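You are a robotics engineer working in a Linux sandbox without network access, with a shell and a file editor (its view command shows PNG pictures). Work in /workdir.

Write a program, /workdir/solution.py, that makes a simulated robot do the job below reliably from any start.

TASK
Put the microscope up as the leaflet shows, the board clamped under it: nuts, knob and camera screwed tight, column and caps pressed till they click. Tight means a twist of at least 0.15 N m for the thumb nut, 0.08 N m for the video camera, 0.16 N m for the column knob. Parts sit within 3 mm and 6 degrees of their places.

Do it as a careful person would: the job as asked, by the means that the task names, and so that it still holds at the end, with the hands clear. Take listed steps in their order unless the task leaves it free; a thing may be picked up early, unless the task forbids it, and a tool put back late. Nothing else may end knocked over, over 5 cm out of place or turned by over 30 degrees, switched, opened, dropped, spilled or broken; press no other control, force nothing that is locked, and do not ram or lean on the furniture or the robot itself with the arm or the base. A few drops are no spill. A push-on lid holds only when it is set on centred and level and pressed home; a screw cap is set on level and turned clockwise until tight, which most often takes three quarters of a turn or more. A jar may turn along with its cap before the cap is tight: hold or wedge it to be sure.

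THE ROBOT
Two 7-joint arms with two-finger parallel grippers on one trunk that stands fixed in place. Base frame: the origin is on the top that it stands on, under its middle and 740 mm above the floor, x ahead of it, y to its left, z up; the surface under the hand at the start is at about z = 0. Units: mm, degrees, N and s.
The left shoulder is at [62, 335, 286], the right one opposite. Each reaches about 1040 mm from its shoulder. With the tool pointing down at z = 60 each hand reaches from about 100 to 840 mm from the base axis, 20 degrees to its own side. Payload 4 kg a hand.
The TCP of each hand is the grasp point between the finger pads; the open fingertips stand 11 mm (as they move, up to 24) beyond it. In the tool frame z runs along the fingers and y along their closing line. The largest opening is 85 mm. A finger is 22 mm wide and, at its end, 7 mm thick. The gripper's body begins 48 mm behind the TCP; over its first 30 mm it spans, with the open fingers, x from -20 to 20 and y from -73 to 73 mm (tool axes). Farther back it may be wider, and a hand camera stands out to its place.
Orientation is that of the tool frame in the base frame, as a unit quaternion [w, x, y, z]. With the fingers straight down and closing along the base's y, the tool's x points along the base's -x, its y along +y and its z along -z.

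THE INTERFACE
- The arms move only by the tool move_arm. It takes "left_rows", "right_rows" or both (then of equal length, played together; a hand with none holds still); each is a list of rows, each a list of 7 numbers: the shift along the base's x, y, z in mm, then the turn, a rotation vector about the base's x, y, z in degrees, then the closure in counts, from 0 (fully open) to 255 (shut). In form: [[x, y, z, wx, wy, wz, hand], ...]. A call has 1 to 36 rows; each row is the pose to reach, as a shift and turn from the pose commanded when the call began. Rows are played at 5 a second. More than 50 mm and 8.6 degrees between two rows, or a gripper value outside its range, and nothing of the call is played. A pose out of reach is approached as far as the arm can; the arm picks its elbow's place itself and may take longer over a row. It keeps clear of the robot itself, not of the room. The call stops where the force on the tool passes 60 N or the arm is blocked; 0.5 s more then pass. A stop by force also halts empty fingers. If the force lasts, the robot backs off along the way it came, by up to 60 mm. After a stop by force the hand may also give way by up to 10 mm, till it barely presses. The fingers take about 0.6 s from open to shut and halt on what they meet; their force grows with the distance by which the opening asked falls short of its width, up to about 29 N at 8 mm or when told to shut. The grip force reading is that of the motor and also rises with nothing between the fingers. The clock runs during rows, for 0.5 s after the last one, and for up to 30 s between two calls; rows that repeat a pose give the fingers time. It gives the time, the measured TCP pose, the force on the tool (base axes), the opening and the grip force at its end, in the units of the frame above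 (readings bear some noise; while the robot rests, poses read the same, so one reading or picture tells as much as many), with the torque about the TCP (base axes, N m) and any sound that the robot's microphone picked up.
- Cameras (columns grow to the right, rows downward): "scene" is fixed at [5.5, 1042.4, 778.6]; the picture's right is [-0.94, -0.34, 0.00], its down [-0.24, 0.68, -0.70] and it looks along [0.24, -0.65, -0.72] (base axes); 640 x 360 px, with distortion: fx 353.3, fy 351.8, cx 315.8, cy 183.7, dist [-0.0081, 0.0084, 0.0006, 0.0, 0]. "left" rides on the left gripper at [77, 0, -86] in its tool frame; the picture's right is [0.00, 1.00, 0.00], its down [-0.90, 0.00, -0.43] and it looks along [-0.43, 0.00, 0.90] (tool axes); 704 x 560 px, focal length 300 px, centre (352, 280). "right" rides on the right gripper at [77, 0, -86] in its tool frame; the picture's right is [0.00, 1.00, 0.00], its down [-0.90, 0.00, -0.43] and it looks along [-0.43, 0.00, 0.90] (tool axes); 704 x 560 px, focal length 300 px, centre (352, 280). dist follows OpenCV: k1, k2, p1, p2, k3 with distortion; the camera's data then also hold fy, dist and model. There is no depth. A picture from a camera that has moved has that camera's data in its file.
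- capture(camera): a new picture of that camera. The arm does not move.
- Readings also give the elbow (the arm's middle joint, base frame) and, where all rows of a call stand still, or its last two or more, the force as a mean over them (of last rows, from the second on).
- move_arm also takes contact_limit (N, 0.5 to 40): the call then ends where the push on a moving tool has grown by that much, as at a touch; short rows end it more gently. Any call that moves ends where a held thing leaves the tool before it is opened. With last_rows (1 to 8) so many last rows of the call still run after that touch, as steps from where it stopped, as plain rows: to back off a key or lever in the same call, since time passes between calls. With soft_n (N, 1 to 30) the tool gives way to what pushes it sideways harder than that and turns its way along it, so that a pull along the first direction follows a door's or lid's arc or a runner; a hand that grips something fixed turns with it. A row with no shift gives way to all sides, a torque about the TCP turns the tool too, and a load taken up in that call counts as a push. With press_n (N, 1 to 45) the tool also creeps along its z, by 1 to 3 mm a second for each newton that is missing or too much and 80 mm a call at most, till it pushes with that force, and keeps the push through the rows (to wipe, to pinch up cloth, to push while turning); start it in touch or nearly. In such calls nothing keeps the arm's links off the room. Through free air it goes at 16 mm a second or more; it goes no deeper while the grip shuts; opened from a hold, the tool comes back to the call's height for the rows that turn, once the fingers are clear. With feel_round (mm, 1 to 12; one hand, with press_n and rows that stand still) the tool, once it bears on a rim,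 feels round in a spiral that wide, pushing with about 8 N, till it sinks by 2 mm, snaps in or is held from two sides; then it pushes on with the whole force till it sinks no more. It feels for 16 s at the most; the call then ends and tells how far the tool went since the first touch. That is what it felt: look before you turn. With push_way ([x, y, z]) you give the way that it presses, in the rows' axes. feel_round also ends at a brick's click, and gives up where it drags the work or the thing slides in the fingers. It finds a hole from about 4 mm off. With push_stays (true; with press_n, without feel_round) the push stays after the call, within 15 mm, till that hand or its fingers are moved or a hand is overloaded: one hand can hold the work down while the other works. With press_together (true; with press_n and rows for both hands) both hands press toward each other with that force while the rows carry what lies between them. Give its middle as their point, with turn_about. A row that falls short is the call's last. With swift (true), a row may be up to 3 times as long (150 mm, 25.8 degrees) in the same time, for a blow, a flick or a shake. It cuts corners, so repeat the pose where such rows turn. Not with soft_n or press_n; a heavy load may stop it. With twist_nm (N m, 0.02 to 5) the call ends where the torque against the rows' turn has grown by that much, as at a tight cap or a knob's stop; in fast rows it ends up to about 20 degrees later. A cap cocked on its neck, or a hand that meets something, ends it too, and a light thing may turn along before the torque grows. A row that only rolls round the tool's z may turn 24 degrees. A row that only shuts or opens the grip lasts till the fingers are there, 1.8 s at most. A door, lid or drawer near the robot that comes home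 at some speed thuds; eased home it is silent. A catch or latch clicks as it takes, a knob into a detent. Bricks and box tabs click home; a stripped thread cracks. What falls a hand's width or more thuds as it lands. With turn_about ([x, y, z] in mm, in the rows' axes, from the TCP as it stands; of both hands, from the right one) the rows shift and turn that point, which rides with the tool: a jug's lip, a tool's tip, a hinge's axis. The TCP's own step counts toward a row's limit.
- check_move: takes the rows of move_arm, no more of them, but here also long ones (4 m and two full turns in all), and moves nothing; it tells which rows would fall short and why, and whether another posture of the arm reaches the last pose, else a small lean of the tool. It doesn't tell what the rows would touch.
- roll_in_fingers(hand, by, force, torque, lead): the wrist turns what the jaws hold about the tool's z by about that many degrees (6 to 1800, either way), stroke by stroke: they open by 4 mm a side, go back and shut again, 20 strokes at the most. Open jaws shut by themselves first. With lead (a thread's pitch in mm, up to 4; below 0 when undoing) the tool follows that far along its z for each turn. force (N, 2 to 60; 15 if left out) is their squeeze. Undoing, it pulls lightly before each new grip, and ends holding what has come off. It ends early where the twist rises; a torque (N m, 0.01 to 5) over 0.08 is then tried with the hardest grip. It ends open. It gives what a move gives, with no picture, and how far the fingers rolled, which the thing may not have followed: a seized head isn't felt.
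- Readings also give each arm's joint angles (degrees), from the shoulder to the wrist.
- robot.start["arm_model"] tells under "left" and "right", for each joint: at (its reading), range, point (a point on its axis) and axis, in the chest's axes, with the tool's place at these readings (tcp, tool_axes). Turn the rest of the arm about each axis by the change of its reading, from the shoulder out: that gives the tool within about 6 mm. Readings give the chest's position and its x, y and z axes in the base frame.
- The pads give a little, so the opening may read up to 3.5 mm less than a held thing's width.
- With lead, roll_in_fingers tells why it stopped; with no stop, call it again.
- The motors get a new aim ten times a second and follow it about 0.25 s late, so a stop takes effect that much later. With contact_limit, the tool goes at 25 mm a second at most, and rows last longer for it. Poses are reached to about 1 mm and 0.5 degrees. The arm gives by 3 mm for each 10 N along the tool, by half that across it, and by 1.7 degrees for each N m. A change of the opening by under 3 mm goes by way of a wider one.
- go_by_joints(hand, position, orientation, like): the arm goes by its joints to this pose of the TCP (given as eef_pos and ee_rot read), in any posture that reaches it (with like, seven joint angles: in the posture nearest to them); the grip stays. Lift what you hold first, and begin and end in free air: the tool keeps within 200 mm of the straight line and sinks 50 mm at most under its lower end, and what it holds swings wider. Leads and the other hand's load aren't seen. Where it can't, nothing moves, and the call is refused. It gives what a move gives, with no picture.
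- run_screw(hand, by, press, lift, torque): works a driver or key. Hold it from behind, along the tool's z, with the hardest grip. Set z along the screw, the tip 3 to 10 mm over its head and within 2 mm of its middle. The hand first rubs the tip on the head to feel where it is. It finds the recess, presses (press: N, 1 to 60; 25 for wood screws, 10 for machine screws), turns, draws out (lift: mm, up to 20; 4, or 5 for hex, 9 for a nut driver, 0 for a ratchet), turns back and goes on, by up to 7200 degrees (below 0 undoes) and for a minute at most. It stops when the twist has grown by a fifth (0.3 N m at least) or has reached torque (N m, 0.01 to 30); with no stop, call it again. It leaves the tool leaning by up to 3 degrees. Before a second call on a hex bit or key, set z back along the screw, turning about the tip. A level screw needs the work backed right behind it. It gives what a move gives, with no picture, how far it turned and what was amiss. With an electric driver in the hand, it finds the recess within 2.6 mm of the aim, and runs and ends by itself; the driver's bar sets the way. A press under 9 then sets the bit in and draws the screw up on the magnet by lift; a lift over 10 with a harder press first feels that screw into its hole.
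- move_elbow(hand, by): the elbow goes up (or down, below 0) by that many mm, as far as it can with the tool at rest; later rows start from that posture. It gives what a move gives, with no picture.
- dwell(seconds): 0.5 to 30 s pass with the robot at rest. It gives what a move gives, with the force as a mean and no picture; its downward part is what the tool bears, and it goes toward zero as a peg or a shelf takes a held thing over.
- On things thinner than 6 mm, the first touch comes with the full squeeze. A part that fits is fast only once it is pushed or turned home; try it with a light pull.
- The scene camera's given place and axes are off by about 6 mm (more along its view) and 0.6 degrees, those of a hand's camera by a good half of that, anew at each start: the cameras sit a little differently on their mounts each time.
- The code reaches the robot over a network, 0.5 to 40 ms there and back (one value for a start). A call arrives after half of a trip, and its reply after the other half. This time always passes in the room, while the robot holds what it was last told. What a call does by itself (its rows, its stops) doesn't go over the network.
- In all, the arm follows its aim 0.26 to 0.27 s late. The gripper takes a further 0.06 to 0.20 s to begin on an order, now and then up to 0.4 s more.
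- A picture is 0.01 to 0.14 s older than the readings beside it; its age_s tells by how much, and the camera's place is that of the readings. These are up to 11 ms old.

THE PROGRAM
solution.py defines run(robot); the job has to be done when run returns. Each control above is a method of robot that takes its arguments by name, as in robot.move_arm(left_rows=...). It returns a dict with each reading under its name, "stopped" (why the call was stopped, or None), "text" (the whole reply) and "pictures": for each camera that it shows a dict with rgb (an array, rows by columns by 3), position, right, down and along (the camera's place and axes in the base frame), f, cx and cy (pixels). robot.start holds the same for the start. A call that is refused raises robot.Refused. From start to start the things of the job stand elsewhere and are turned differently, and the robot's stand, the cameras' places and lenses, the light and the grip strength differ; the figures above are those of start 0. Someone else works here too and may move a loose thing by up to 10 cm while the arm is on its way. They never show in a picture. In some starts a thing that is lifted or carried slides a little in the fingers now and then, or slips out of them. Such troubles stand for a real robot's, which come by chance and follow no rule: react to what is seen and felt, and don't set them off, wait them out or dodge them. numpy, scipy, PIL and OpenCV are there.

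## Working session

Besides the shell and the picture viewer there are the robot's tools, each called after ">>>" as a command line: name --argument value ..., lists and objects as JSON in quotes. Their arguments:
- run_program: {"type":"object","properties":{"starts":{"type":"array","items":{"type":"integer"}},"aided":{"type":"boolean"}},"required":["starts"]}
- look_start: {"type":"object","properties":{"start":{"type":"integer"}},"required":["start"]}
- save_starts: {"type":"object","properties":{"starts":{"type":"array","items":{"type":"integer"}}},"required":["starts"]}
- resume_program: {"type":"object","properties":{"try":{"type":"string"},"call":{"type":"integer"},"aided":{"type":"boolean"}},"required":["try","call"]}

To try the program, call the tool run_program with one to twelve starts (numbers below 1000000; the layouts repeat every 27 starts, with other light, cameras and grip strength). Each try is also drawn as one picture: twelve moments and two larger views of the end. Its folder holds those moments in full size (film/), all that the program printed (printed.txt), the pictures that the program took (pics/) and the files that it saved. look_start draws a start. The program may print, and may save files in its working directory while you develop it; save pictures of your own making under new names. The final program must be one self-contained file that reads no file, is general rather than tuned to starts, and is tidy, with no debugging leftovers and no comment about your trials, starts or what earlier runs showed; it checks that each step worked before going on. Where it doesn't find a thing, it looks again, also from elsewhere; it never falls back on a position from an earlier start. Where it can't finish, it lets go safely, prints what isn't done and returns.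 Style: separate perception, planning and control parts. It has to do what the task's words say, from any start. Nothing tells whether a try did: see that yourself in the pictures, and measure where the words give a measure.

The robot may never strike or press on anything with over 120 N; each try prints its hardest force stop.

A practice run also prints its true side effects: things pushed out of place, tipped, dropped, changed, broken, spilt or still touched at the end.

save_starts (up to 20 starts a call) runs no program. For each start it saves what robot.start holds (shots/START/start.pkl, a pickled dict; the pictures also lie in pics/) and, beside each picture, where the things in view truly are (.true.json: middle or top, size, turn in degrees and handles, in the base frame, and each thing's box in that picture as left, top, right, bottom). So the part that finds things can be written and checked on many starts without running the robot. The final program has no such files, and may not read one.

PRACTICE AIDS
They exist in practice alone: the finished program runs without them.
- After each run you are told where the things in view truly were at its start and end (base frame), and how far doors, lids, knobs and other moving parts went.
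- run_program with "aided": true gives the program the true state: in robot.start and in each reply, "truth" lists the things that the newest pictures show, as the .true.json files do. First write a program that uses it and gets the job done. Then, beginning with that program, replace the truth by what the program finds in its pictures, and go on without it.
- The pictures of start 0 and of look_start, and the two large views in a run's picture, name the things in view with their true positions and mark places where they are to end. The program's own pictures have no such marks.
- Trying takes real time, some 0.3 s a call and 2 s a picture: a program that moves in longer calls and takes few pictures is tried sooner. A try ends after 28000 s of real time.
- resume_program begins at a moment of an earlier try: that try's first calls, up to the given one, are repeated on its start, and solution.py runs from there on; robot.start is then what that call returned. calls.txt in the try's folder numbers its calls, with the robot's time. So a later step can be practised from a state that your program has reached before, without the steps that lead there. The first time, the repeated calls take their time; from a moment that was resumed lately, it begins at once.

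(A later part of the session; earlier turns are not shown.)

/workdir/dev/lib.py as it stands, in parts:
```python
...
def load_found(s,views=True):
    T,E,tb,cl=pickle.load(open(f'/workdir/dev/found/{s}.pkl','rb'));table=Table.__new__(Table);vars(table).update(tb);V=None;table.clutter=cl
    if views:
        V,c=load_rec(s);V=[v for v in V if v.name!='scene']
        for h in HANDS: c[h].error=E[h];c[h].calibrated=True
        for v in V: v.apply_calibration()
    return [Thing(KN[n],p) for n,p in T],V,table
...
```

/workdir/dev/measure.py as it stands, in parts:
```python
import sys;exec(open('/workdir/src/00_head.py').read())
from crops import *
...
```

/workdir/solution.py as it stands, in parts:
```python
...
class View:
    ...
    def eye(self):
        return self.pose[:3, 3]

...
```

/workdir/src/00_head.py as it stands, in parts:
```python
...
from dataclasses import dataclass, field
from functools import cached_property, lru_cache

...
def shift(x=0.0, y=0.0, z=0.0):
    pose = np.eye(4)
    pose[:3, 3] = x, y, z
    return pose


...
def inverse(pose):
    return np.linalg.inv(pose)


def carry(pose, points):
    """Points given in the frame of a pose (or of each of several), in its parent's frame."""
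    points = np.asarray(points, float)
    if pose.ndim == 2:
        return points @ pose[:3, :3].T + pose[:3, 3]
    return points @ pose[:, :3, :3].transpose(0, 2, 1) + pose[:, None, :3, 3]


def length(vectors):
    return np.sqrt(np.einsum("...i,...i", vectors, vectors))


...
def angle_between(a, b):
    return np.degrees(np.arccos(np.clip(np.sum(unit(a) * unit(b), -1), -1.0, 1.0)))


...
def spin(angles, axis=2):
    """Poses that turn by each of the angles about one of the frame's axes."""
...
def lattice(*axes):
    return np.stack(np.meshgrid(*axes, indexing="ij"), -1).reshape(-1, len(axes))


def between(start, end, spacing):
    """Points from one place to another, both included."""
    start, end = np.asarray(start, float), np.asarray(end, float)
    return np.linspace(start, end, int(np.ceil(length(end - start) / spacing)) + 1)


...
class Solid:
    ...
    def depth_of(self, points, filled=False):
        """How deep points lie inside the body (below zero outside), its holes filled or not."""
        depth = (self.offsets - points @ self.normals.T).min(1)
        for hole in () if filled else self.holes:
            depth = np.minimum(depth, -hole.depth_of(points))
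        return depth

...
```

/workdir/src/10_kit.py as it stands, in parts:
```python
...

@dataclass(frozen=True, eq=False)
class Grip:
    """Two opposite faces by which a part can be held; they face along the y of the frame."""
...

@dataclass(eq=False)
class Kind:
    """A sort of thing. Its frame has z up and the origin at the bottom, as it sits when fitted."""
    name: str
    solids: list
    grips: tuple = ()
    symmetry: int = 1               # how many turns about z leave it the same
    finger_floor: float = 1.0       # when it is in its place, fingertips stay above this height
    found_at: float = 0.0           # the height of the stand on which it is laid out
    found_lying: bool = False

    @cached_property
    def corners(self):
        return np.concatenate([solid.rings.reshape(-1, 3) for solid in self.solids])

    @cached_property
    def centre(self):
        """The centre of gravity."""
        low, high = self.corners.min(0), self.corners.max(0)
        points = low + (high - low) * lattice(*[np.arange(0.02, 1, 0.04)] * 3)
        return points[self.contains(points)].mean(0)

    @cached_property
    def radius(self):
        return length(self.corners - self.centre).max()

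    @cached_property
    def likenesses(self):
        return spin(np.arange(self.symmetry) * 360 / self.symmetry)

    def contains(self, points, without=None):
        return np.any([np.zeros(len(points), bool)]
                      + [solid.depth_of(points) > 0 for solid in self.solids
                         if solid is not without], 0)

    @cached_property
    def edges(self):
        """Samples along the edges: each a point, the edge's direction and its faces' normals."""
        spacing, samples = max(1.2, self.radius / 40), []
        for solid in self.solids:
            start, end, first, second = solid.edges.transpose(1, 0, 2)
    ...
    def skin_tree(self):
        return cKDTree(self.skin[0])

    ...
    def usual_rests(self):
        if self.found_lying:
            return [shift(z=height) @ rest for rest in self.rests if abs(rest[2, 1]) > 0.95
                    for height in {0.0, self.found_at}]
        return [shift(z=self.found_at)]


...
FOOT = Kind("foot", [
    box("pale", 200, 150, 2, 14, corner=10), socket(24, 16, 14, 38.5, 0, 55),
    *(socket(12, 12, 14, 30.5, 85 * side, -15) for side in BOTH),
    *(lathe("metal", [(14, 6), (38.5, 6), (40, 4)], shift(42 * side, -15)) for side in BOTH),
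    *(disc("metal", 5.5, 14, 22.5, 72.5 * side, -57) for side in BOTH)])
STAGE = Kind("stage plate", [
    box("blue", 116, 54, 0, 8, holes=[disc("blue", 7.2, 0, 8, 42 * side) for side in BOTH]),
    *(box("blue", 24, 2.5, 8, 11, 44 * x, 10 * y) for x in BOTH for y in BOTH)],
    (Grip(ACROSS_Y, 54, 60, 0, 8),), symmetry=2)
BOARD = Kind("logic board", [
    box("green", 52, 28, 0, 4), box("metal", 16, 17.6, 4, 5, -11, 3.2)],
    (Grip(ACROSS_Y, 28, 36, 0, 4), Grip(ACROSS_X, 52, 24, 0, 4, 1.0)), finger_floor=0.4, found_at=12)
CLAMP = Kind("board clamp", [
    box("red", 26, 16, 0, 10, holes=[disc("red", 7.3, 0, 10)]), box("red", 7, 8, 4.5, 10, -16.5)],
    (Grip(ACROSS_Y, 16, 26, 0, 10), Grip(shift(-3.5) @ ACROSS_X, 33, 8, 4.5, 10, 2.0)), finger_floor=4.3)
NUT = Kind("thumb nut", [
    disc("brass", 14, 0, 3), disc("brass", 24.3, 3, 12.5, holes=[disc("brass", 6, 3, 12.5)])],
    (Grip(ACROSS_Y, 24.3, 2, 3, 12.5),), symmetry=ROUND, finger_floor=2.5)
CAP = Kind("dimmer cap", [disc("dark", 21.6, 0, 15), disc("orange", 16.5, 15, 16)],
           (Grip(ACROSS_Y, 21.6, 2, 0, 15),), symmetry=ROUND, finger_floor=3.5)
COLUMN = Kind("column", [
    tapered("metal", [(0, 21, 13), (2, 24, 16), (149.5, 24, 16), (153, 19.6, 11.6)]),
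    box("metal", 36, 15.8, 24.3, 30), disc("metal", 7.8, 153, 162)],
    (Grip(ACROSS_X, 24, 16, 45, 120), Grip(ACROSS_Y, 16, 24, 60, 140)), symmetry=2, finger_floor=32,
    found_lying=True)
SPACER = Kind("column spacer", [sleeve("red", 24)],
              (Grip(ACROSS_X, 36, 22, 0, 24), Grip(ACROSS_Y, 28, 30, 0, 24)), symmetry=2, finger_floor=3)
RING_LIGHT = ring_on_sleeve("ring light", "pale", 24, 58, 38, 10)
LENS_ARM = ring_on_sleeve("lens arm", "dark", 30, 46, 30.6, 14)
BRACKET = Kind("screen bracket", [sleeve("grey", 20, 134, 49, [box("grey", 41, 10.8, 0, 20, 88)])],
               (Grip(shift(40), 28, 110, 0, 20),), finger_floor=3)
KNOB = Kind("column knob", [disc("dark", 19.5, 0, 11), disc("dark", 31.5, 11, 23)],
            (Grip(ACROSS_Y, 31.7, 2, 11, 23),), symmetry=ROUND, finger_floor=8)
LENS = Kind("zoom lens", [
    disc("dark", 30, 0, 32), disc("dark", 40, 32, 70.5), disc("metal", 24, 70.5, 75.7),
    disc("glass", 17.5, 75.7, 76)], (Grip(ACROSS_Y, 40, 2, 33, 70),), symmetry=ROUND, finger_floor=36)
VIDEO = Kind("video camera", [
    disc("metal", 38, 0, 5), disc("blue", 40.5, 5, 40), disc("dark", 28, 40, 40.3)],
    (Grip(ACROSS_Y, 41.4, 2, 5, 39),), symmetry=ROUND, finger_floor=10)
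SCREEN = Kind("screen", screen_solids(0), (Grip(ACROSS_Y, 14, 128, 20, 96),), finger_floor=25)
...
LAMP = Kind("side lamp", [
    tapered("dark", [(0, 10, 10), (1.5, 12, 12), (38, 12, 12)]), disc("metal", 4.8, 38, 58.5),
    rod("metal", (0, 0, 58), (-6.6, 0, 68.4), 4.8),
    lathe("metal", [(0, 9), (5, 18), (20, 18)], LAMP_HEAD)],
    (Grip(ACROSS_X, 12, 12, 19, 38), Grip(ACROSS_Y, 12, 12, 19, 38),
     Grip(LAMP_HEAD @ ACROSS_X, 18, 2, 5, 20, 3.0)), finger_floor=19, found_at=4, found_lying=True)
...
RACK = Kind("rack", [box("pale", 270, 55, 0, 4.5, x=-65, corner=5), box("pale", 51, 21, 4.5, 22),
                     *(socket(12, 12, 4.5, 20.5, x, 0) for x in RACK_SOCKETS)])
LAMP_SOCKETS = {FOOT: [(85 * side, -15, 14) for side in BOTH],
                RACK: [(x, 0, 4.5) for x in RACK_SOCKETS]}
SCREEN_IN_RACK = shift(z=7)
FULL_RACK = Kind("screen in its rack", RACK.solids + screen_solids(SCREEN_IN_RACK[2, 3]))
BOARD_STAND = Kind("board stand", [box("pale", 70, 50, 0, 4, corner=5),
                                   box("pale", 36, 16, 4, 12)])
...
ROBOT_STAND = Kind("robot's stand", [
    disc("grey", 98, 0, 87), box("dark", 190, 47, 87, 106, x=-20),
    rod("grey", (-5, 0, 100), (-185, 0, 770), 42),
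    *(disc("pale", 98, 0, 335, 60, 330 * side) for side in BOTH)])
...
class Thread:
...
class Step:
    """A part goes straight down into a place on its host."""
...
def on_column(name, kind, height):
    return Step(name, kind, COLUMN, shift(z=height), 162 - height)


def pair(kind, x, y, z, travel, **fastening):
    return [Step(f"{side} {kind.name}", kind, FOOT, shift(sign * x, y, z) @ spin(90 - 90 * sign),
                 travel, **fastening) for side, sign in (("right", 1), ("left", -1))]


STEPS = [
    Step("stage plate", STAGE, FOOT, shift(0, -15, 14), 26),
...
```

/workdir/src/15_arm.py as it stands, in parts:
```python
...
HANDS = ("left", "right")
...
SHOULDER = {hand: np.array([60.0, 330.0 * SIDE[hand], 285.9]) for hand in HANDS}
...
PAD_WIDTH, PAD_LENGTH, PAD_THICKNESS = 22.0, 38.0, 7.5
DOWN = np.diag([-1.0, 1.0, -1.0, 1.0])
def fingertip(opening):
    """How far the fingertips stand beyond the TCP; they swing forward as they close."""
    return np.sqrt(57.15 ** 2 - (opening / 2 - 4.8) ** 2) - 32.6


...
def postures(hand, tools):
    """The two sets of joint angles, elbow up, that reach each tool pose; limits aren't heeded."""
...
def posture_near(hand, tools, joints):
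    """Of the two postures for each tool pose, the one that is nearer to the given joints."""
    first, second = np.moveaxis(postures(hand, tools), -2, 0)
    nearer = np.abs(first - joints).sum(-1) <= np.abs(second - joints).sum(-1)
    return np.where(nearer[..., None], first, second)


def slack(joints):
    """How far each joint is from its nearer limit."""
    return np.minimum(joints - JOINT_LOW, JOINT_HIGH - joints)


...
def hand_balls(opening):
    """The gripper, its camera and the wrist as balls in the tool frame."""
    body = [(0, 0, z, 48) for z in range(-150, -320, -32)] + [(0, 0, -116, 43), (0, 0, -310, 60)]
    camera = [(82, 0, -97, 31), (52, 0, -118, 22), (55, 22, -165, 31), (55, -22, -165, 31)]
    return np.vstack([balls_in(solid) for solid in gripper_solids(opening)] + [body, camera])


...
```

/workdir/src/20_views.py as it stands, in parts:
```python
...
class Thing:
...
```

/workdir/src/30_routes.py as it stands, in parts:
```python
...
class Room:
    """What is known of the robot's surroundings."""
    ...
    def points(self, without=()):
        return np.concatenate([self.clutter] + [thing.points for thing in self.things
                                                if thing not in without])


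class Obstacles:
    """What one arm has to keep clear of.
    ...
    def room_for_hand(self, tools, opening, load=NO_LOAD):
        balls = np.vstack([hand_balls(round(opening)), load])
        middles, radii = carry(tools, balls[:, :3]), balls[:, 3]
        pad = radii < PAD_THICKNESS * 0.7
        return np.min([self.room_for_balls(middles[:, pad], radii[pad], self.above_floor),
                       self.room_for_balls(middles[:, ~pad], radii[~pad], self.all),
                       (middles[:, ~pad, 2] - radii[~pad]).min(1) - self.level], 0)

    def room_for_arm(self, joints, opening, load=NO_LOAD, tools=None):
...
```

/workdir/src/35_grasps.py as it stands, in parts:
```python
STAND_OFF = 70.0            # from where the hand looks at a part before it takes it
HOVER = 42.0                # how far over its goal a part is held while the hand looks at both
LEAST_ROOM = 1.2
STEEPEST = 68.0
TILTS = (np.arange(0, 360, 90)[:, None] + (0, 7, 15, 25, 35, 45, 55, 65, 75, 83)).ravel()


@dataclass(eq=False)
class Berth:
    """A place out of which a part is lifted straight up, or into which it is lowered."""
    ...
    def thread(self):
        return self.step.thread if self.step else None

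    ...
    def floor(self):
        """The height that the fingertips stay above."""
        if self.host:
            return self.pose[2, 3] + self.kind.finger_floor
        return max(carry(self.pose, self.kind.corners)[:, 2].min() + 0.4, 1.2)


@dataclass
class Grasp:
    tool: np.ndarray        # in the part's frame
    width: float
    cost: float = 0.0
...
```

View /workdir/view/a.png

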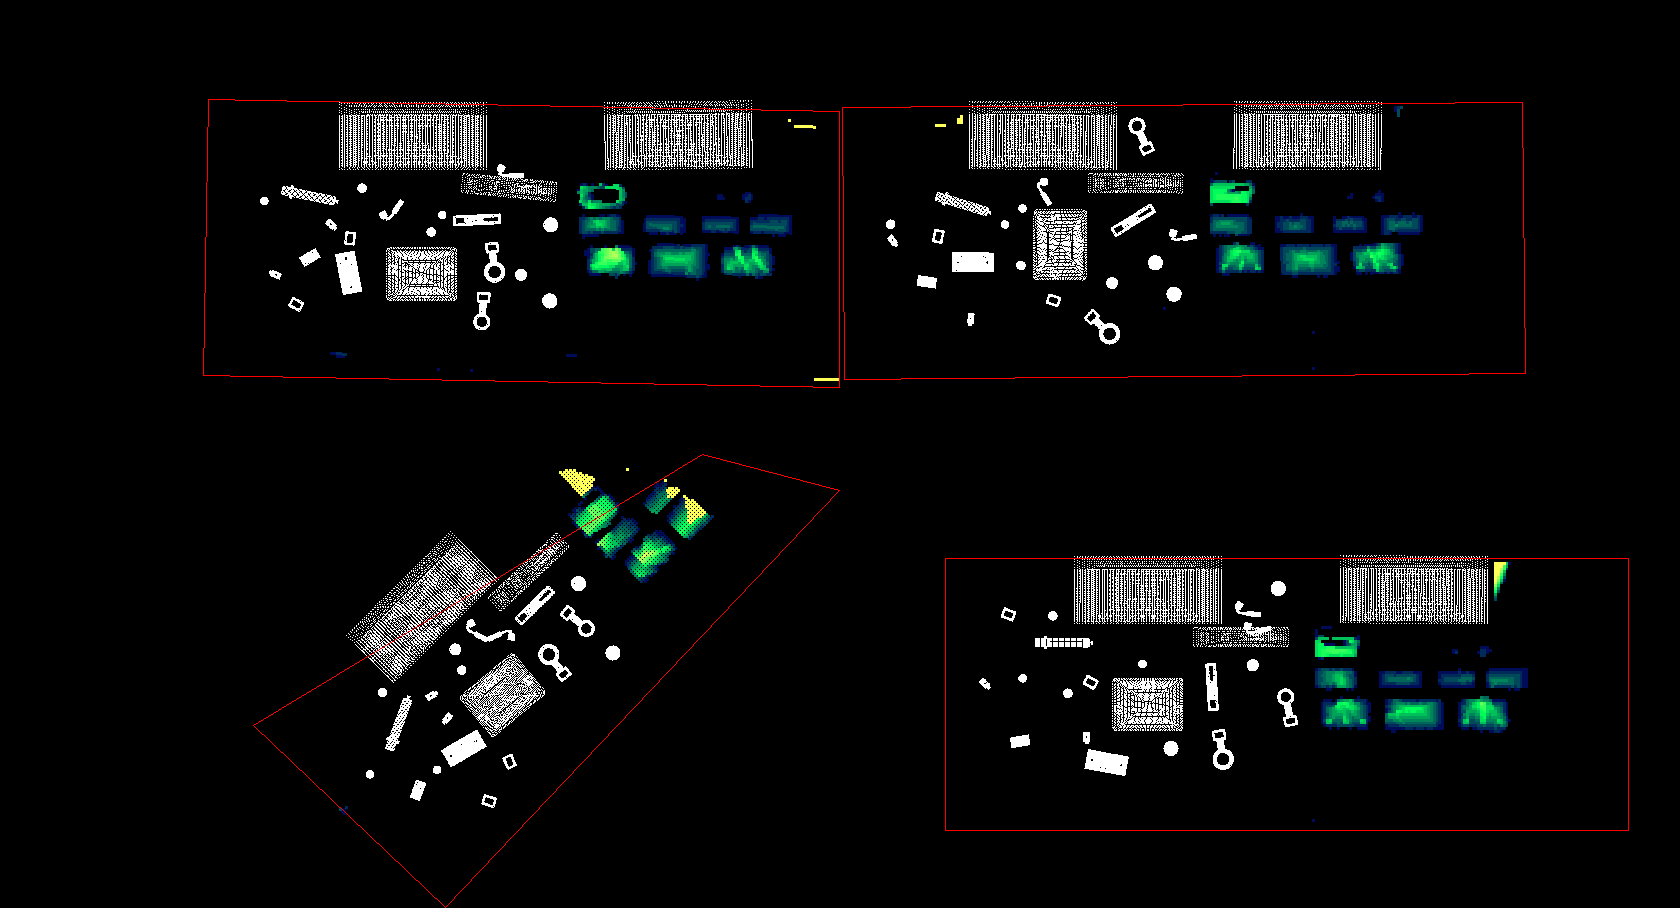

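```bash
cd /workdir && export OPENBLAS_NUM_THREADS=1 && python - <<'E'
s=open('src/35_grasps.py').read()
head=s[:s.index('@dataclass\nclass Grasp:')]
new='''@dataclass(eq=False)
class Grasp:
    tool: np.ndarray        # in the part's frame
    width: float
    cost: float = 0.0


@dataclass
class Stance:
    """How an arm stands while the part that it holds is in a berth."""
    likeness: np.ndarray    # the part's turn against the berth
    joints: np.ndarray
    opening: float          # of the fingers as they come or leave
    cost: float
    stroke: float = 0.0     # how far the hand can turn the part clockwise from here


@dataclass
class Transfer:
    part: Thing
    hand: str
    grasp: Grasp
    take: Stance
    goal: Berth
    cost: float


def tool_places(grip, tool, ups):
    """Places for a tool that is turned in one way, with its pads on a grip and above the floors.

    Each of the ups gives a point's height over one floor."""
    tip, poses = fingertip(grip.width), []
    axes = ups[:, :3] @ (grip.frame @ tool)[:3, :3]
    reach = grip.breadth / 2 - 9
    sideways = np.r_[0, -4, 4, between([-reach], [reach], 14)[:, 0] if reach > 8 else []]
    top = max(grip.high - 12, (grip.low + grip.high) / 2)
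    heights = np.r_[np.arange(top, max(grip.low, top - 60), -18), top + 4, top + 8, top + 11]
    for margin, x, z in itertools.product((0.0, 4.4), sideways, heights):
        pose = grip.frame @ shift(x, 0, z) @ tool @ shift(z=10 - tip)
        for up, along in zip(ups, axes * (1, 0, 1)):
            lowest = up @ pose @ (0, 0, tip, 1) - abs(along[0]) * PAD_WIDTH / 2
            pose, margin = pose @ shift(*along * max(0.0, margin - lowest)), 0.0
        if all(length(pose[:3, 3] - other[:3, 3]) > 1.5 for other in poses):
            poses.append(pose)
    return poses


def looseness(kind, grip, tool, ups):
    """A cost for pads that cover little of a grip or are far from the centre of gravity."""
    tip = fingertip(grip.width)
    face = lattice(np.linspace(-0.5, 0.5, 41) * grip.breadth, [0],
                   np.linspace(grip.low, grip.high, 31))
    on_pad = carry(inverse(tool) @ grip.frame, face)
    on_pad = on_pad[(np.abs(on_pad[:, 0]) < PAD_WIDTH / 2 - 1)
                    & (on_pad[:, 2] < tip - 0.5) & (on_pad[:, 2] > tip - PAD_LENGTH)]
    if len(on_pad) < 3 or tip - on_pad[:, 2].min() < 3:
        return np.inf
    middle, bite = on_pad.mean(0), tip - on_pad[:, 2].min()
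    lever = length(np.cross(carry(tool, middle) - kind.centre, ups[:, :3])).max()
    return 8 / bite + 3 / length(on_pad.std(0)) + (middle[0] / 6) ** 2 + (lever / 40) ** 2


@lru_cache(maxsize=32)
def grasps_for(kind, *lies):
    """The ways to hold a part that suit each of its lies, the best first."""
    ups, grasps = np.array(lies), []
    for grip, tool in itertools.product(kind.grips, spin(TILTS, 1) @ DOWN):
        axes = ups[:, :3] @ (grip.frame @ tool)[:3, :3]
        tilts = angle_between(axes, -Z)
        if tilts.max() < STEEPEST and np.abs(axes[:, 1]).max() < 0.35:
            cost = grip.cost + np.sum((tilts / 45) ** 2 + tilts / 60)
            for pose in tool_places(grip, tool, ups):
                loose = looseness(kind, grip, pose, ups)
                grasps += [Grasp(pose @ flip, grip.width, cost + loose) for flip in spin((0, 180))]
    return sorted(grasps, key=lambda grasp: grasp.cost)


@lru_cache(maxsize=4096)
def clears_its_part(kind, grasp):
    balls = hand_balls(round(grasp.width + 6))
    middles = carry(grasp.tool @ np.array([shift(z=-back) for back in (0, 10, 25)]), balls[:, :3])
    return (kind.skin_tree.query(middles, distance_upper_bound=62)[0] - balls[:, 3]).min() > 0.8


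def awkwardness(joints):
    """A cost for postures near the joints' limits or with a straight elbow or wrist."""
    near_limits = np.sum(np.maximum(0, 1 - slack(joints) / 18) ** 2, -1)
    straight_wrist = np.maximum(0, 1 - np.abs(joints[..., 5]) / 22) ** 2
    cost = 2 * near_limits + 4 * straight_wrist + np.abs(joints[..., [4, 6]]).sum(-1) / 400
    return np.where(slack(joints).min(-1) > 1, cost, np.inf)


class Approach:
    """Finds how one hand can come at one berth."""

    def __init__(self, room, hand, berth, part):
        self.hand, self.berth = hand, berth
        self.obstacles = Obstacles(room, hand, without=[part], floor=berth.floor)
        self.best_stance = cache(self.best_stance)

    def room_at(self, tools, joints, opening):
        return self.obstacles.room_for_arm(joints, opening, tools=tools).min()

    def stroke_from(self, tool, joints, opening):
        """How far the hand can swing clockwise round the berth's axis."""
        angles, pose = np.arange(0, LONGEST_STROKE + 1, 10), self.berth.pose
        tools = pose @ spin(-angles) @ inverse(pose) @ tool
        track = [joints]
        for tool in tools[1:]:
            track.append(posture_near(self.hand, tool, track[-1]))
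        track = np.array(track)
        fine = ((awkwardness(track) < 3.5)
                & (np.abs(np.diff(track, axis=0, prepend=track[:1])).max(1) < 25)
                & (self.obstacles.room_for_arm(track, opening, tools=tools) > LEAST_ROOM))
        return angles[max(0, np.cumprod(fine).sum() - 1)]

    def best_stance(self, grasp):
        berth, best, least = self.berth, None, np.inf
        likenesses = berth.kind.likenesses if abs(berth.pose[2, 2]) > 0.9 else np.eye(4)[None]
        tools = berth.pose @ likenesses @ grasp.tool
        seated = postures(self.hand, tools)
        if np.isinf(awkwardness(seated)).all():
            return None
        roomy = self.obstacles.room_for_hand(tools, grasp.width + 6) > LEAST_ROOM
        outward = [tools @ shift(z=-back) for back in (0, 8, 20, 40, STAND_OFF)]
        upward = [shift(z=rise) @ tools for rise in np.linspace(0, berth.travel + HOVER, 5)]
        tools = np.stack(outward + upward, 1)
        joints = posture_near(self.hand, tools[:, None], seated[:, :, None])
        costs = np.where(roomy[:, None], awkwardness(joints).max(-1), np.inf)
        for k, wrist in zip(*np.unravel_index(np.argsort(costs, None), costs.shape)):
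            if costs[k, wrist] >= least:
                break
            way, track = tools[k], joints[k, wrist]
            shut = self.room_at(way[5:], track[5:], grasp.width)
            for spare, cost in ((8.0, 0.0), (5.0, 0.3), (3.0, 1.0)) if shut > LEAST_ROOM else ():
                opening = grasp.width + 2 * spare
                room = min(shut, self.room_at(way[:5], track[:5], opening))
                cost += costs[k, wrist] + 4 * max(0.0, 1 - room / 12) ** 2
                if room > LEAST_ROOM and cost < least:
                    stroke = (self.stroke_from(way[0], track[0], opening) if berth.thread
                              else LONGEST_STROKE)
                    cost += 2 * (LONGEST_STROKE / max(stroke, 1) - 1)
                    if stroke >= 40 and cost < least:
                        best = Stance(likenesses[k], track[0], opening, cost, stroke)
                        least = cost - 0.1
                if room == shut:
                    break
        return best


class Planner:
    """Plans the transfers of one part. The hands come with a cost for using each."""

    def __init__(self, room, hands, part):
        self.room, self.hands, self.part = room, hands, part
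        self.source = Berth(part.kind, part.pose)
        self.approach = cache(lambda hand, berth: Approach(room, hand, berth, part))

    def transfer(self, source, goal, budget):
        """The best way from one berth to another in a single grasp, if any is cheap enough."""
        best = None
        for hand, toll in self.hands.items():
            if max(length((berth.pose[:3, 3] - SHOULDER[hand])[:2]) for berth in (source, goal)) > 1000:
                continue
            for grasp in grasps_for(self.part.kind, source.lie, goal.lie):
                cost = toll + grasp.cost
                if cost >= budget:
                    break
                take = (clears_its_part(self.part.kind, grasp)
                        and self.approach(hand, source).best_stance(grasp))
                put = take and cost + take.cost < budget and self.approach(hand, goal).best_stance(grasp)
                if put and cost + take.cost + put.cost < budget:
                    best = Transfer(self.part, hand, grasp, take, goal, cost + take.cost + put.cost)
                    budget = 0.9 * best.cost - 0.1
        return best

    def free_spots(self, count):
        """Places on the table with much room round them, where both hands reach if that can be."""
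        spots = lattice(np.arange(120, 620, 20.0), np.arange(-700, 900, 20.0), [0.0])
        space = cKDTree(self.room.points([self.part])[:, :2]).query(spots[:, :2])[0]
        space = np.minimum(space, self.room.table.depth_of(spots)) - self.part.kind.radius
        merit = np.minimum(space, 60.0)
        for shoulder in SHOULDER.values():
            merit -= 0.2 * np.maximum(0, np.abs(length(spots[:, :2] - shoulder[:2]) - 480) - 190)
        chosen = []
        for spot in spots[space > 8][np.argsort(-merit[space > 8])]:
            if len(chosen) < count and all(length(spot - other) > 120 for other in chosen):
                chosen.append(spot)
        return chosen

    def stopovers(self):
        """Berths in which the part can be left, to be taken up anew."""
        room, kind = self.room, self.part.kind
        for host in room.things if kind is LAMP else ():
            for place, yaw in itertools.product(LAMP_SOCKETS.get(host.kind, ()), (0, 180, 90, 270)):
                berth = Berth(kind, shift(*place) @ spin(yaw), host, 16.5)
                others = cKDTree(room.points([self.part, host]))
                if others.query(Thing(kind, berth.pose).points)[0].min() > 6:
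                    yield berth
        rests = [rest for rest in kind.rests
                 if lean_from(rest, self.part.pose, kind) < 2 * STEEPEST - 10]
        rests.sort(key=lambda rest: lean_from(rest, kind.usual_rests[0], kind))
        for rest, spot in itertools.product(rests[:2], self.free_spots(3)):
            rest = min(rest @ kind.likenesses,
                       key=lambda alike: angle_between(alike[2, :3], self.part.pose[2, :3]))
            upright = abs(rest[2, 2]) > 0.9
            for yaw in spin(np.arange(0, 360 / (kind.symmetry if upright else 1), 60)):
                yield Berth(kind, shift(*spot) @ yaw @ shift(*-carry(rest, kind.centre)[:2]) @ rest)

    def detour(self, goal, budget):
        """The first of several transfers to the goal, with the cost of them all."""
        best = None
        for stopover in self.stopovers():
            first = self.transfer(self.source, stopover, min(budget - 5, DEAR))
            if first:
                second = self.transfer(stopover, goal, min(budget - first.cost - 2, DEAR))
                first.cost += second.cost + 2 if second else (
                    DEAR + lean_from(stopover.pose, goal.pose, goal.kind) / 5)
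                if first.cost < budget:
                    best, budget = first, first.cost
            if budget < FAIR:
                break
        return best


def plan_transfer(room, hands, parts, goals):
    """Which of the parts to take and where to bring it: to a goal, or else to a stopover."""
    planners = [Planner(room, hands, part) for part in parts]
    best = None
    for direct, goal in itertools.product((True, False), goals):
        for planner in planners:
            if planner.part.kind is goal.kind:
                budget = best.cost if best else np.inf
                best = (planner.transfer(planner.source, goal, min(budget, DEAR)) if direct
                        else planner.detour(goal, budget)) or best
        if best and best.cost < (FAIR if direct else DEAR):
            break
    return best


def lean_from(one, other, kind):
    """How far a part has to be tipped to get from one lie into another."""
    return angle_between((one @ kind.likenesses)[:, 2, :3], other[2, :3]).min()
'''
head=head.replace('''        return max(carry(self.pose, self.kind.corners)[:, 2].min() + 0.4, 1.2)
''','''        return max(carry(self.pose, self.kind.corners)[:, 2].min() + 0.4, 1.2)

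    @property
    def lie(self):
        """The row that gives the height of the part's own points over that floor."""
        return tuple((self.pose[2] - (0, 0, 0, self.floor)).round(3))
''').replace('STEEPEST = 68.0\n','STEEPEST = 68.0\nLONGEST_STROKE = 140\nFAIR, DEAR = 13.0, 25.0     # costs of a transfer\n')
open('src/35_grasps.py','w').write(head+new)
s=open('src/00_head.py').read().replace('from functools import cached_property','from functools import cache, cached_property');open('src/00_head.py','w').write(s)
s=open('src/10_kit.py').read()
s=s[:s.index('STEPS = [')]+'''# The leaflet's order; the steps within one stage don't depend on each other.
STAGES = [
    [Step("stage plate", STAGE, FOOT, shift(0, -15, 14), 26)],
    [Step("logic board", BOARD, STAGE, shift(z=8), 4)],
    pair(CLAMP, 42, -15, 22, 18),
    pair(NUT, 42, -15, 38, 2, thread=Thread(6, 6, 0.25)),
    pair(CAP, 72.5, -57, 14, 9, clicks=True),
    [Step("column", COLUMN, FOOT, shift(0, 55, 14), 24.5, clicks=True)],
    on_column("lower spacer", SPACER, 30),
    on_column("ring light", RING_LIGHT, 54),
    on_column("lens arm", LENS_ARM, 78),
    on_column("upper spacer", SPACER, 108),
    on_column("screen bracket", BRACKET, 132),
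    [Step("column knob", KNOB, COLUMN, shift(z=159.5), 2.5, thread=Thread(7, 6, 0.27))],
    [Step("zoom lens", LENS, LENS_ARM, shift(0, -70, -18), 32)],
    [Step("video camera", VIDEO, LENS, shift(z=74.5), 1.5, thread=Thread(3.5, 3, 0.13, press=20))],
    [*pair(LAMP, 85, -15, 14, 16.5), Step("screen", SCREEN, BRACKET, shift(88, 0, 4), 16)],
]
'''
s=s.replace('    return Step(name, kind, COLUMN, shift(z=height), 162 - height)','    return [Step(name, kind, COLUMN, shift(z=height), 162 - height)]')
import re
s=s.replace('STAGES = [','PHASES = [').replace('within one stage','within one phase')
open('src/10_kit.py','w').write(s)
E
cat > dev/plan0.py <<'E'
exec(open('/workdir/dev/lib.py').read())
def room_of(s):
    T,_,tb=load_found(s,0);fr=[t for t in T if t.kind is FULL_RACK][0];T.remove(fr)
    T+=[Thing(RACK,fr.pose),Thing(SCREEN,fr.pose@SCREEN_IN_RACK),Thing(ROBOT_STAND,np.eye(4))]+[Thing(BOARD_STAND,t.pose@shift(z=-12)) for t in T if t.kind is BOARD]
    return Room(tb,T,tb.clutter[tb.clutter[:,2]>10],True)
def plan_all(s,room,verbose):
    foot=[t for t in room.things if t.kind is FOOT][0];hosts={FOOT:foot};done=[];line=[];T0=time.process_time()
    for ph in PHASES:
        goals=[Berth(st.kind,st.place,hosts[st.host],st.travel,st) for st in ph]
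        for n in range(8):
            if not goals: break
            t0=time.process_time();parts=[t for t in room.things if t.kind in [g.kind for g in goals] and t not in done]
            tr=plan_transfer(room,{'left':0,'right':0},parts,goals);dt=time.process_time()-t0
            if not tr:
                line.append(f'{goals[0].step.name} NONE {dt:.0f}s');part=[t for t in parts if t.kind is goals[0].kind][0];goal=goals[0]
            else:
                part=tr.part;goal=tr.goal;put=Approach(room,tr.hand,tr.goal,part).best_stance(tr.grasp)
                a=part.pose@tr.take.likeness@tr.grasp.tool;b=tr.goal.pose@put.likeness@tr.grasp.tool
                txt='%s %s %.1f=%.1f+%.1f+%.1f w%.0f tilt %.0f/%.0f'%(goal.step.name if goal.step else part.kind.name+' VIA '+(goal.host.kind.name if goal.host else ''),tr.hand[0],tr.cost,tr.grasp.cost,tr.take.cost,put.cost,tr.grasp.width,np.degrees(np.arcsin(a[2,0])),np.degrees(np.arcsin(b[2,0])))+(' str %d'%put.stroke if goal.thread else '')+' %.1fs'%dt
                if verbose: print(txt,'tip',carry(tr.grasp.tool,(0,0,fingertip(tr.grasp.width))).round(1),'op',tr.take.opening,put.opening)
                if tr.cost>10 or not goal.step or dt>6 or (goal.thread and put.stroke<100): line.append(txt)
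            part.pose=goal.pose
            if goal.step:
                if goal.thread: part.pose=part.pose@shift(z=-goal.thread.run)
                goals.remove(goal);done.append(part);hosts[part.kind]=part
    print(s,'%.0fs'%(time.process_time()-T0),' | '.join(line),flush=True)
if __name__=='__main__':
    for s in map(int,sys.argv[1:]): plan_all(s,room_of(s),len(sys.argv)==2)
E
(timeout 560 python dev/plan0.py 7 0 1 2 3 4 5 > /tmp/a.txt 2>&1 &  timeout 560 python dev/plan0.py 24 6 8 9 10 11 12 13 > /tmp/b.txt 2>&1; wait); cat /tmp/a.txt /tmp/b.txt
```

```text
7 41s right dimmer cap r 2.3=1.6+0.0+0.7 w22 tilt 0/-0 6.6s | side lamp VIA rack r 16.5=5.8+3.0+0.3 w12 tilt -23/65 13.1s
0 55s side lamp VIA foot l 13.7=5.2+0.1+0.4 w12 tilt -22/65 17.7s | side lamp VIA foot l 10.8=5.2+0.3+0.4 w12 tilt -24/65 1.7s
1 40s lower spacer l 4.3=2.2+0.0+2.1 w28 tilt -25/-25 6.0s | side lamp VIA rack l 14.4=5.1+1.4+0.4 w12 tilt -32/55 10.2s | side lamp VIA  l 55.9=9.0+0.5+1.4 w18 tilt -35/50 2.6s | side lamp VIA  l 18.3=9.4+0.2+0.5 w18 tilt -42/45 6.2s
2 79s lower spacer l 4.4=2.3+0.1+2.0 w36 tilt -25/-25 12.4s | video camera r 0.8=0.6+0.0+0.2 w41 tilt 0/0 str 140 13.2s | side lamp VIA foot r 16.5=5.0+0.0+0.8 w12 tilt -33/55 22.0s | right side lamp r 8.7=6.2+1.2+1.3 w12 tilt -55/-55 7.3s | left side lamp NONE 3s
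3 75s right dimmer cap r 2.9=2.1+0.0+0.9 w22 tilt -7/-7 6.2s | lower spacer l 4.8=2.3+0.7+1.9 w36 tilt -25/-25 10.1s | video camera r 0.6=0.6+0.0+0.0 w41 tilt -0/0 str 140 21.2s | side lamp VIA rack r 13.4=5.0+0.2+0.2 w12 tilt -34/55 13.4s | side lamp VIA foot r 14.8=6.5+3.5+0.2 w12 tilt 33/-55 4.1s
4 40s left board clamp l 10.1=6.3+1.8+2.1 w16 tilt 35/35 1.3s | left side lamp l 10.5=7.7+0.5+2.3 w12 tilt 63/-25 0.7s | side lamp VIA rack r 15.6=5.2+2.4+0.3 w12 tilt -29/55 15.6s
5 51s lower spacer l 4.1=2.3+0.1+1.7 w36 tilt -25/-25 6.3s | side lamp VIA rack l 13.1=5.0+0.2+0.3 w12 tilt -33/55 14.3s
24 89s right thumb nut l 4.0=3.2+0.0+0.8 w24 tilt -15/-15 str 130 20.6s | side lamp VIA  l 57.0=9.2+2.6+0.3 w18 tilt -25/58 7.5s | side lamp VIA  r 46.3=1.3+0.1+0.0 w12 tilt -3/-3 8.2s | side lamp VIA rack l 14.4=5.7+0.6+0.4 w12 tilt -35/65 11.8s | left side lamp NONE 1s
6 173s side lamp VIA rack r 32.3=4.9+2.0+0.4 w12 tilt -34/55 9.6s | side lamp VIA rack r 26.6=1.4+0.2+0.0 w12 tilt 0/0 29.9s | side lamp VIA rack r 26.6=1.4+0.2+0.0 w12 tilt 0/0 26.6s | side lamp VIA rack r 26.6=1.4+0.2+0.0 w12 tilt 0/0 26.5s | side lamp VIA rack r 26.6=1.4+0.2+0.0 w12 tilt 0/0 28.2s | side lamp VIA rack r 26.6=1.4+0.2+0.0 w12 tilt 0/0 27.6s
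8 60s board clamp VIA  r 9.0=2.2+0.4+0.2 w16 tilt -15/-15 1.5s | lower spacer l 4.2=2.3+0.1+1.8 w36 tilt -25/-25 11.0s | upper spacer l 2.4=0.7+0.1+1.5 w36 tilt 0/-0 6.2s | side lamp VIA rack l 13.2=5.1+0.3+0.4 w12 tilt -32/55 18.6s
9 61s right dimmer cap r 2.9=1.6+0.0+1.3 w22 tilt 0/0 6.4s | lower spacer r 4.0=2.3+0.0+1.7 w36 tilt -25/-25 12.0s | upper spacer l 2.4=0.7+0.2+1.6 w36 tilt -0/-0 6.1s | video camera r 0.6=0.6+0.0+0.0 w41 tilt 0/0 str 140 11.8s | side lamp VIA rack r 13.5=5.2+0.0+0.2 w12 tilt -23/65 10.5s | left side lamp NONE 2s
10 59s lower spacer l 4.2=2.3+0.1+1.8 w36 tilt -25/-25 10.6s | video camera r 0.6=0.6+0.0+0.0 w41 tilt -0/0 str 140 8.0s | side lamp VIA rack r 11.4=4.9+0.6+1.9 w12 tilt 32/-55 8.8s | side lamp VIA  r 59.6=11.5+2.9+0.3 w18 tilt -27/58 2.0s | side lamp VIA  l 18.0=9.6+0.1+0.4 w18 tilt -33/55 8.4s
11 53s lower spacer l 4.2=2.3+0.1+1.8 w36 tilt -25/-25 10.7s | upper spacer l 2.3=0.7+0.1+1.5 w36 tilt -0/-0 7.4s | side lamp VIA foot r 15.4=5.1+0.1+2.0 w12 tilt -23/65 11.1s | left side lamp NONE 1s
12 41s lower spacer r 4.8=2.2+0.3+2.3 w28 tilt -25/-25 14.6s | upper spacer l 2.3=0.7+0.2+1.4 w28 tilt -0/0 6.2s | side lamp VIA rack r 15.7=5.1+1.0+1.3 w12 tilt 32/-55 4.9s
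```

```bash
cd /workdir && export OPENBLAS_NUM_THREADS=1 && cat > /tmp/l.py <<'E'
exec(open('/workdir/dev/plan0.py').read().split("if __name__")[0])
print([ (r[2].round(2)) for r in LAMP.rests])
room=room_of(6);f=[t for t in room.things if t.kind is FOOT][0];lamp=[t for t in room.things if t.kind is LAMP][0]
for st in PHASES[-1][:2]:
  goal=Berth(LAMP,st.place,f,st.travel,st);A={h:Approach(room,h,goal,lamp) for h in HANDS}
  n=0
  for g in grasps_for(LAMP,goal.lie,goal.lie):
    if clears_its_part(LAMP,g) and g.cost<5:
        print('%.1f'%g.cost,g.width,'z',g.tool[:3,2],'x',g.tool[:3,0],'tip',carry(g.tool,(0,0,fingertip(g.width))),[ (r:=A[h].best_stance(g)) and round(r.cost,1) for h in HANDS]);n+=1
        if n>14: break
  print()
E
python /tmp/l.py | sed 's/array//g;s/np.float64//g'
```

```text
[([-0.02, -1.  ,  0.04,  6.07]), ([0.92, 0.  , 0.39, 4.96]), ([-0.99,  0.  , -0.17, 12.46]), ([-0.02,  1.  ,  0.04,  6.07])]
0.9 12 z [ 0.  0. -1.] x [-1.  0.  0.] tip [ 0.  0. 19.] [(0.3), None]
0.9 12 z [ 0.  0. -1.] x [1. 0. 0.] tip [ 0.  0. 19.] [(0.1), None]
1.1 12 z [ 0.  0. -1.] x [-1.  0.  0.] tip [ 0.   0.  22.5] [(0.3), None]
1.1 12 z [ 0.  0. -1.] x [1. 0. 0.] tip [ 0.   0.  22.5] [(0.1), None]
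1.3 12 z [-0.12  0.   -0.99] x [-0.99  0.    0.12] tip [-1.22  0.   20.34] [(0.4), None]
1.3 12 z [-0.12  0.   -0.99] x [ 0.99  0.   -0.12] tip [-1.22  0.   20.34] [(0.1), None]
1.3 12 z [ 0.  0. -1.] x [-1.  0.  0.] tip [ 4.  0. 19.] [(0.3), None]
1.3 12 z [ 0.  0. -1.] x [1. 0. 0.] tip [ 4.  0. 19.] [(0.1), None]
1.4 12 z [-0.12  0.   -0.99] x [-0.99  0.    0.12] tip [-1.22  0.   22.57] [(0.4), None]
1.4 12 z [-0.12  0.   -0.99] x [ 0.99  0.   -0.12] tip [-1.22  0.   22.57] [(0.1), None]
1.4 12 z [ 0.  0. -1.] x [-1.  0.  0.] tip [ 0.   0.  26.5] [(0.3), None]
1.4 12 z [ 0.  0. -1.] x [1. 0. 0.] tip [ 0.   0.  26.5] [(0.1), None]
1.5 12 z [-0.12  0.   -0.99] x [-0.99  0.    0.12] tip [-1.22  0.   24.74] [(0.4), None]
1.5 12 z [-0.12  0.   -0.99] x [ 0.99  0.   -0.12] tip [-1.22  0.   24.74] [(0.1), None]
1.5 12 z [ 0.  0. -1.] x [-1.  0.  0.] tip [ 4.   0.  22.5] [(0.3), None]

0.9 12 z [ 0.  0. -1.] x [-1.  0.  0.] tip [ 0.  0. 19.] [(0.2), (1.5)]
0.9 12 z [ 0.  0. -1.] x [1. 0. 0.] tip [ 0.  0. 19.] [(0.3), (0.0)]
1.1 12 z [ 0.  0. -1.] x [-1.  0.  0.] tip [ 0.   0.  22.5] [(0.2), (1.5)]
1.1 12 z [ 0.  0. -1.] x [1. 0. 0.] tip [ 0.   0.  22.5] [(0.3), (0.0)]
1.3 12 z [-0.12  0.   -0.99] x [-0.99  0.    0.12] tip [-1.22  0.   20.34] [(0.3), (1.9)]
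1.3 12 z [-0.12  0.   -0.99] x [ 0.99  0.   -0.12] tip [-1.22  0.   20.34] [(0.3), (0.0)]
1.3 12 z [ 0.  0. -1.] x [-1.  0.  0.] tip [ 4.  0. 19.] [(0.2), (1.5)]
1.3 12 z [ 0.  0. -1.] x [1. 0. 0.] tip [ 4.  0. 19.] [(0.3), (0.0)]
1.4 12 z [-0.12  0.   -0.99] x [-0.99  0.    0.12] tip [-1.22  0.   22.57] [(0.3), (1.9)]
1.4 12 z [-0.12  0.   -0.99] x [ 0.99  0.   -0.12] tip [-1.22  0.   22.57] [(0.3), (0.0)]
1.4 12 z [ 0.  0. -1.] x [-1.  0.  0.] tip [ 0.   0.  26.5] [(0.2), (1.5)]
1.4 12 z [ 0.  0. -1.] x [1. 0. 0.] tip [ 0.   0.  26.5] [(0.3), (0.0)]
1.5 12 z [-0.12  0.   -0.99] x [-0.99  0.    0.12] tip [-1.22  0.   24.74] [(0.3), (1.9)]
1.5 12 z [-0.12  0.   -0.99] x [ 0.99  0.   -0.12] tip [-1.22  0.   24.74] [(0.3), (0.0)]
1.5 12 z [ 0.  0. -1.] x [-1.  0.  0.] tip [ 4.   0.  22.5] [(0.2), (1.5)]
```

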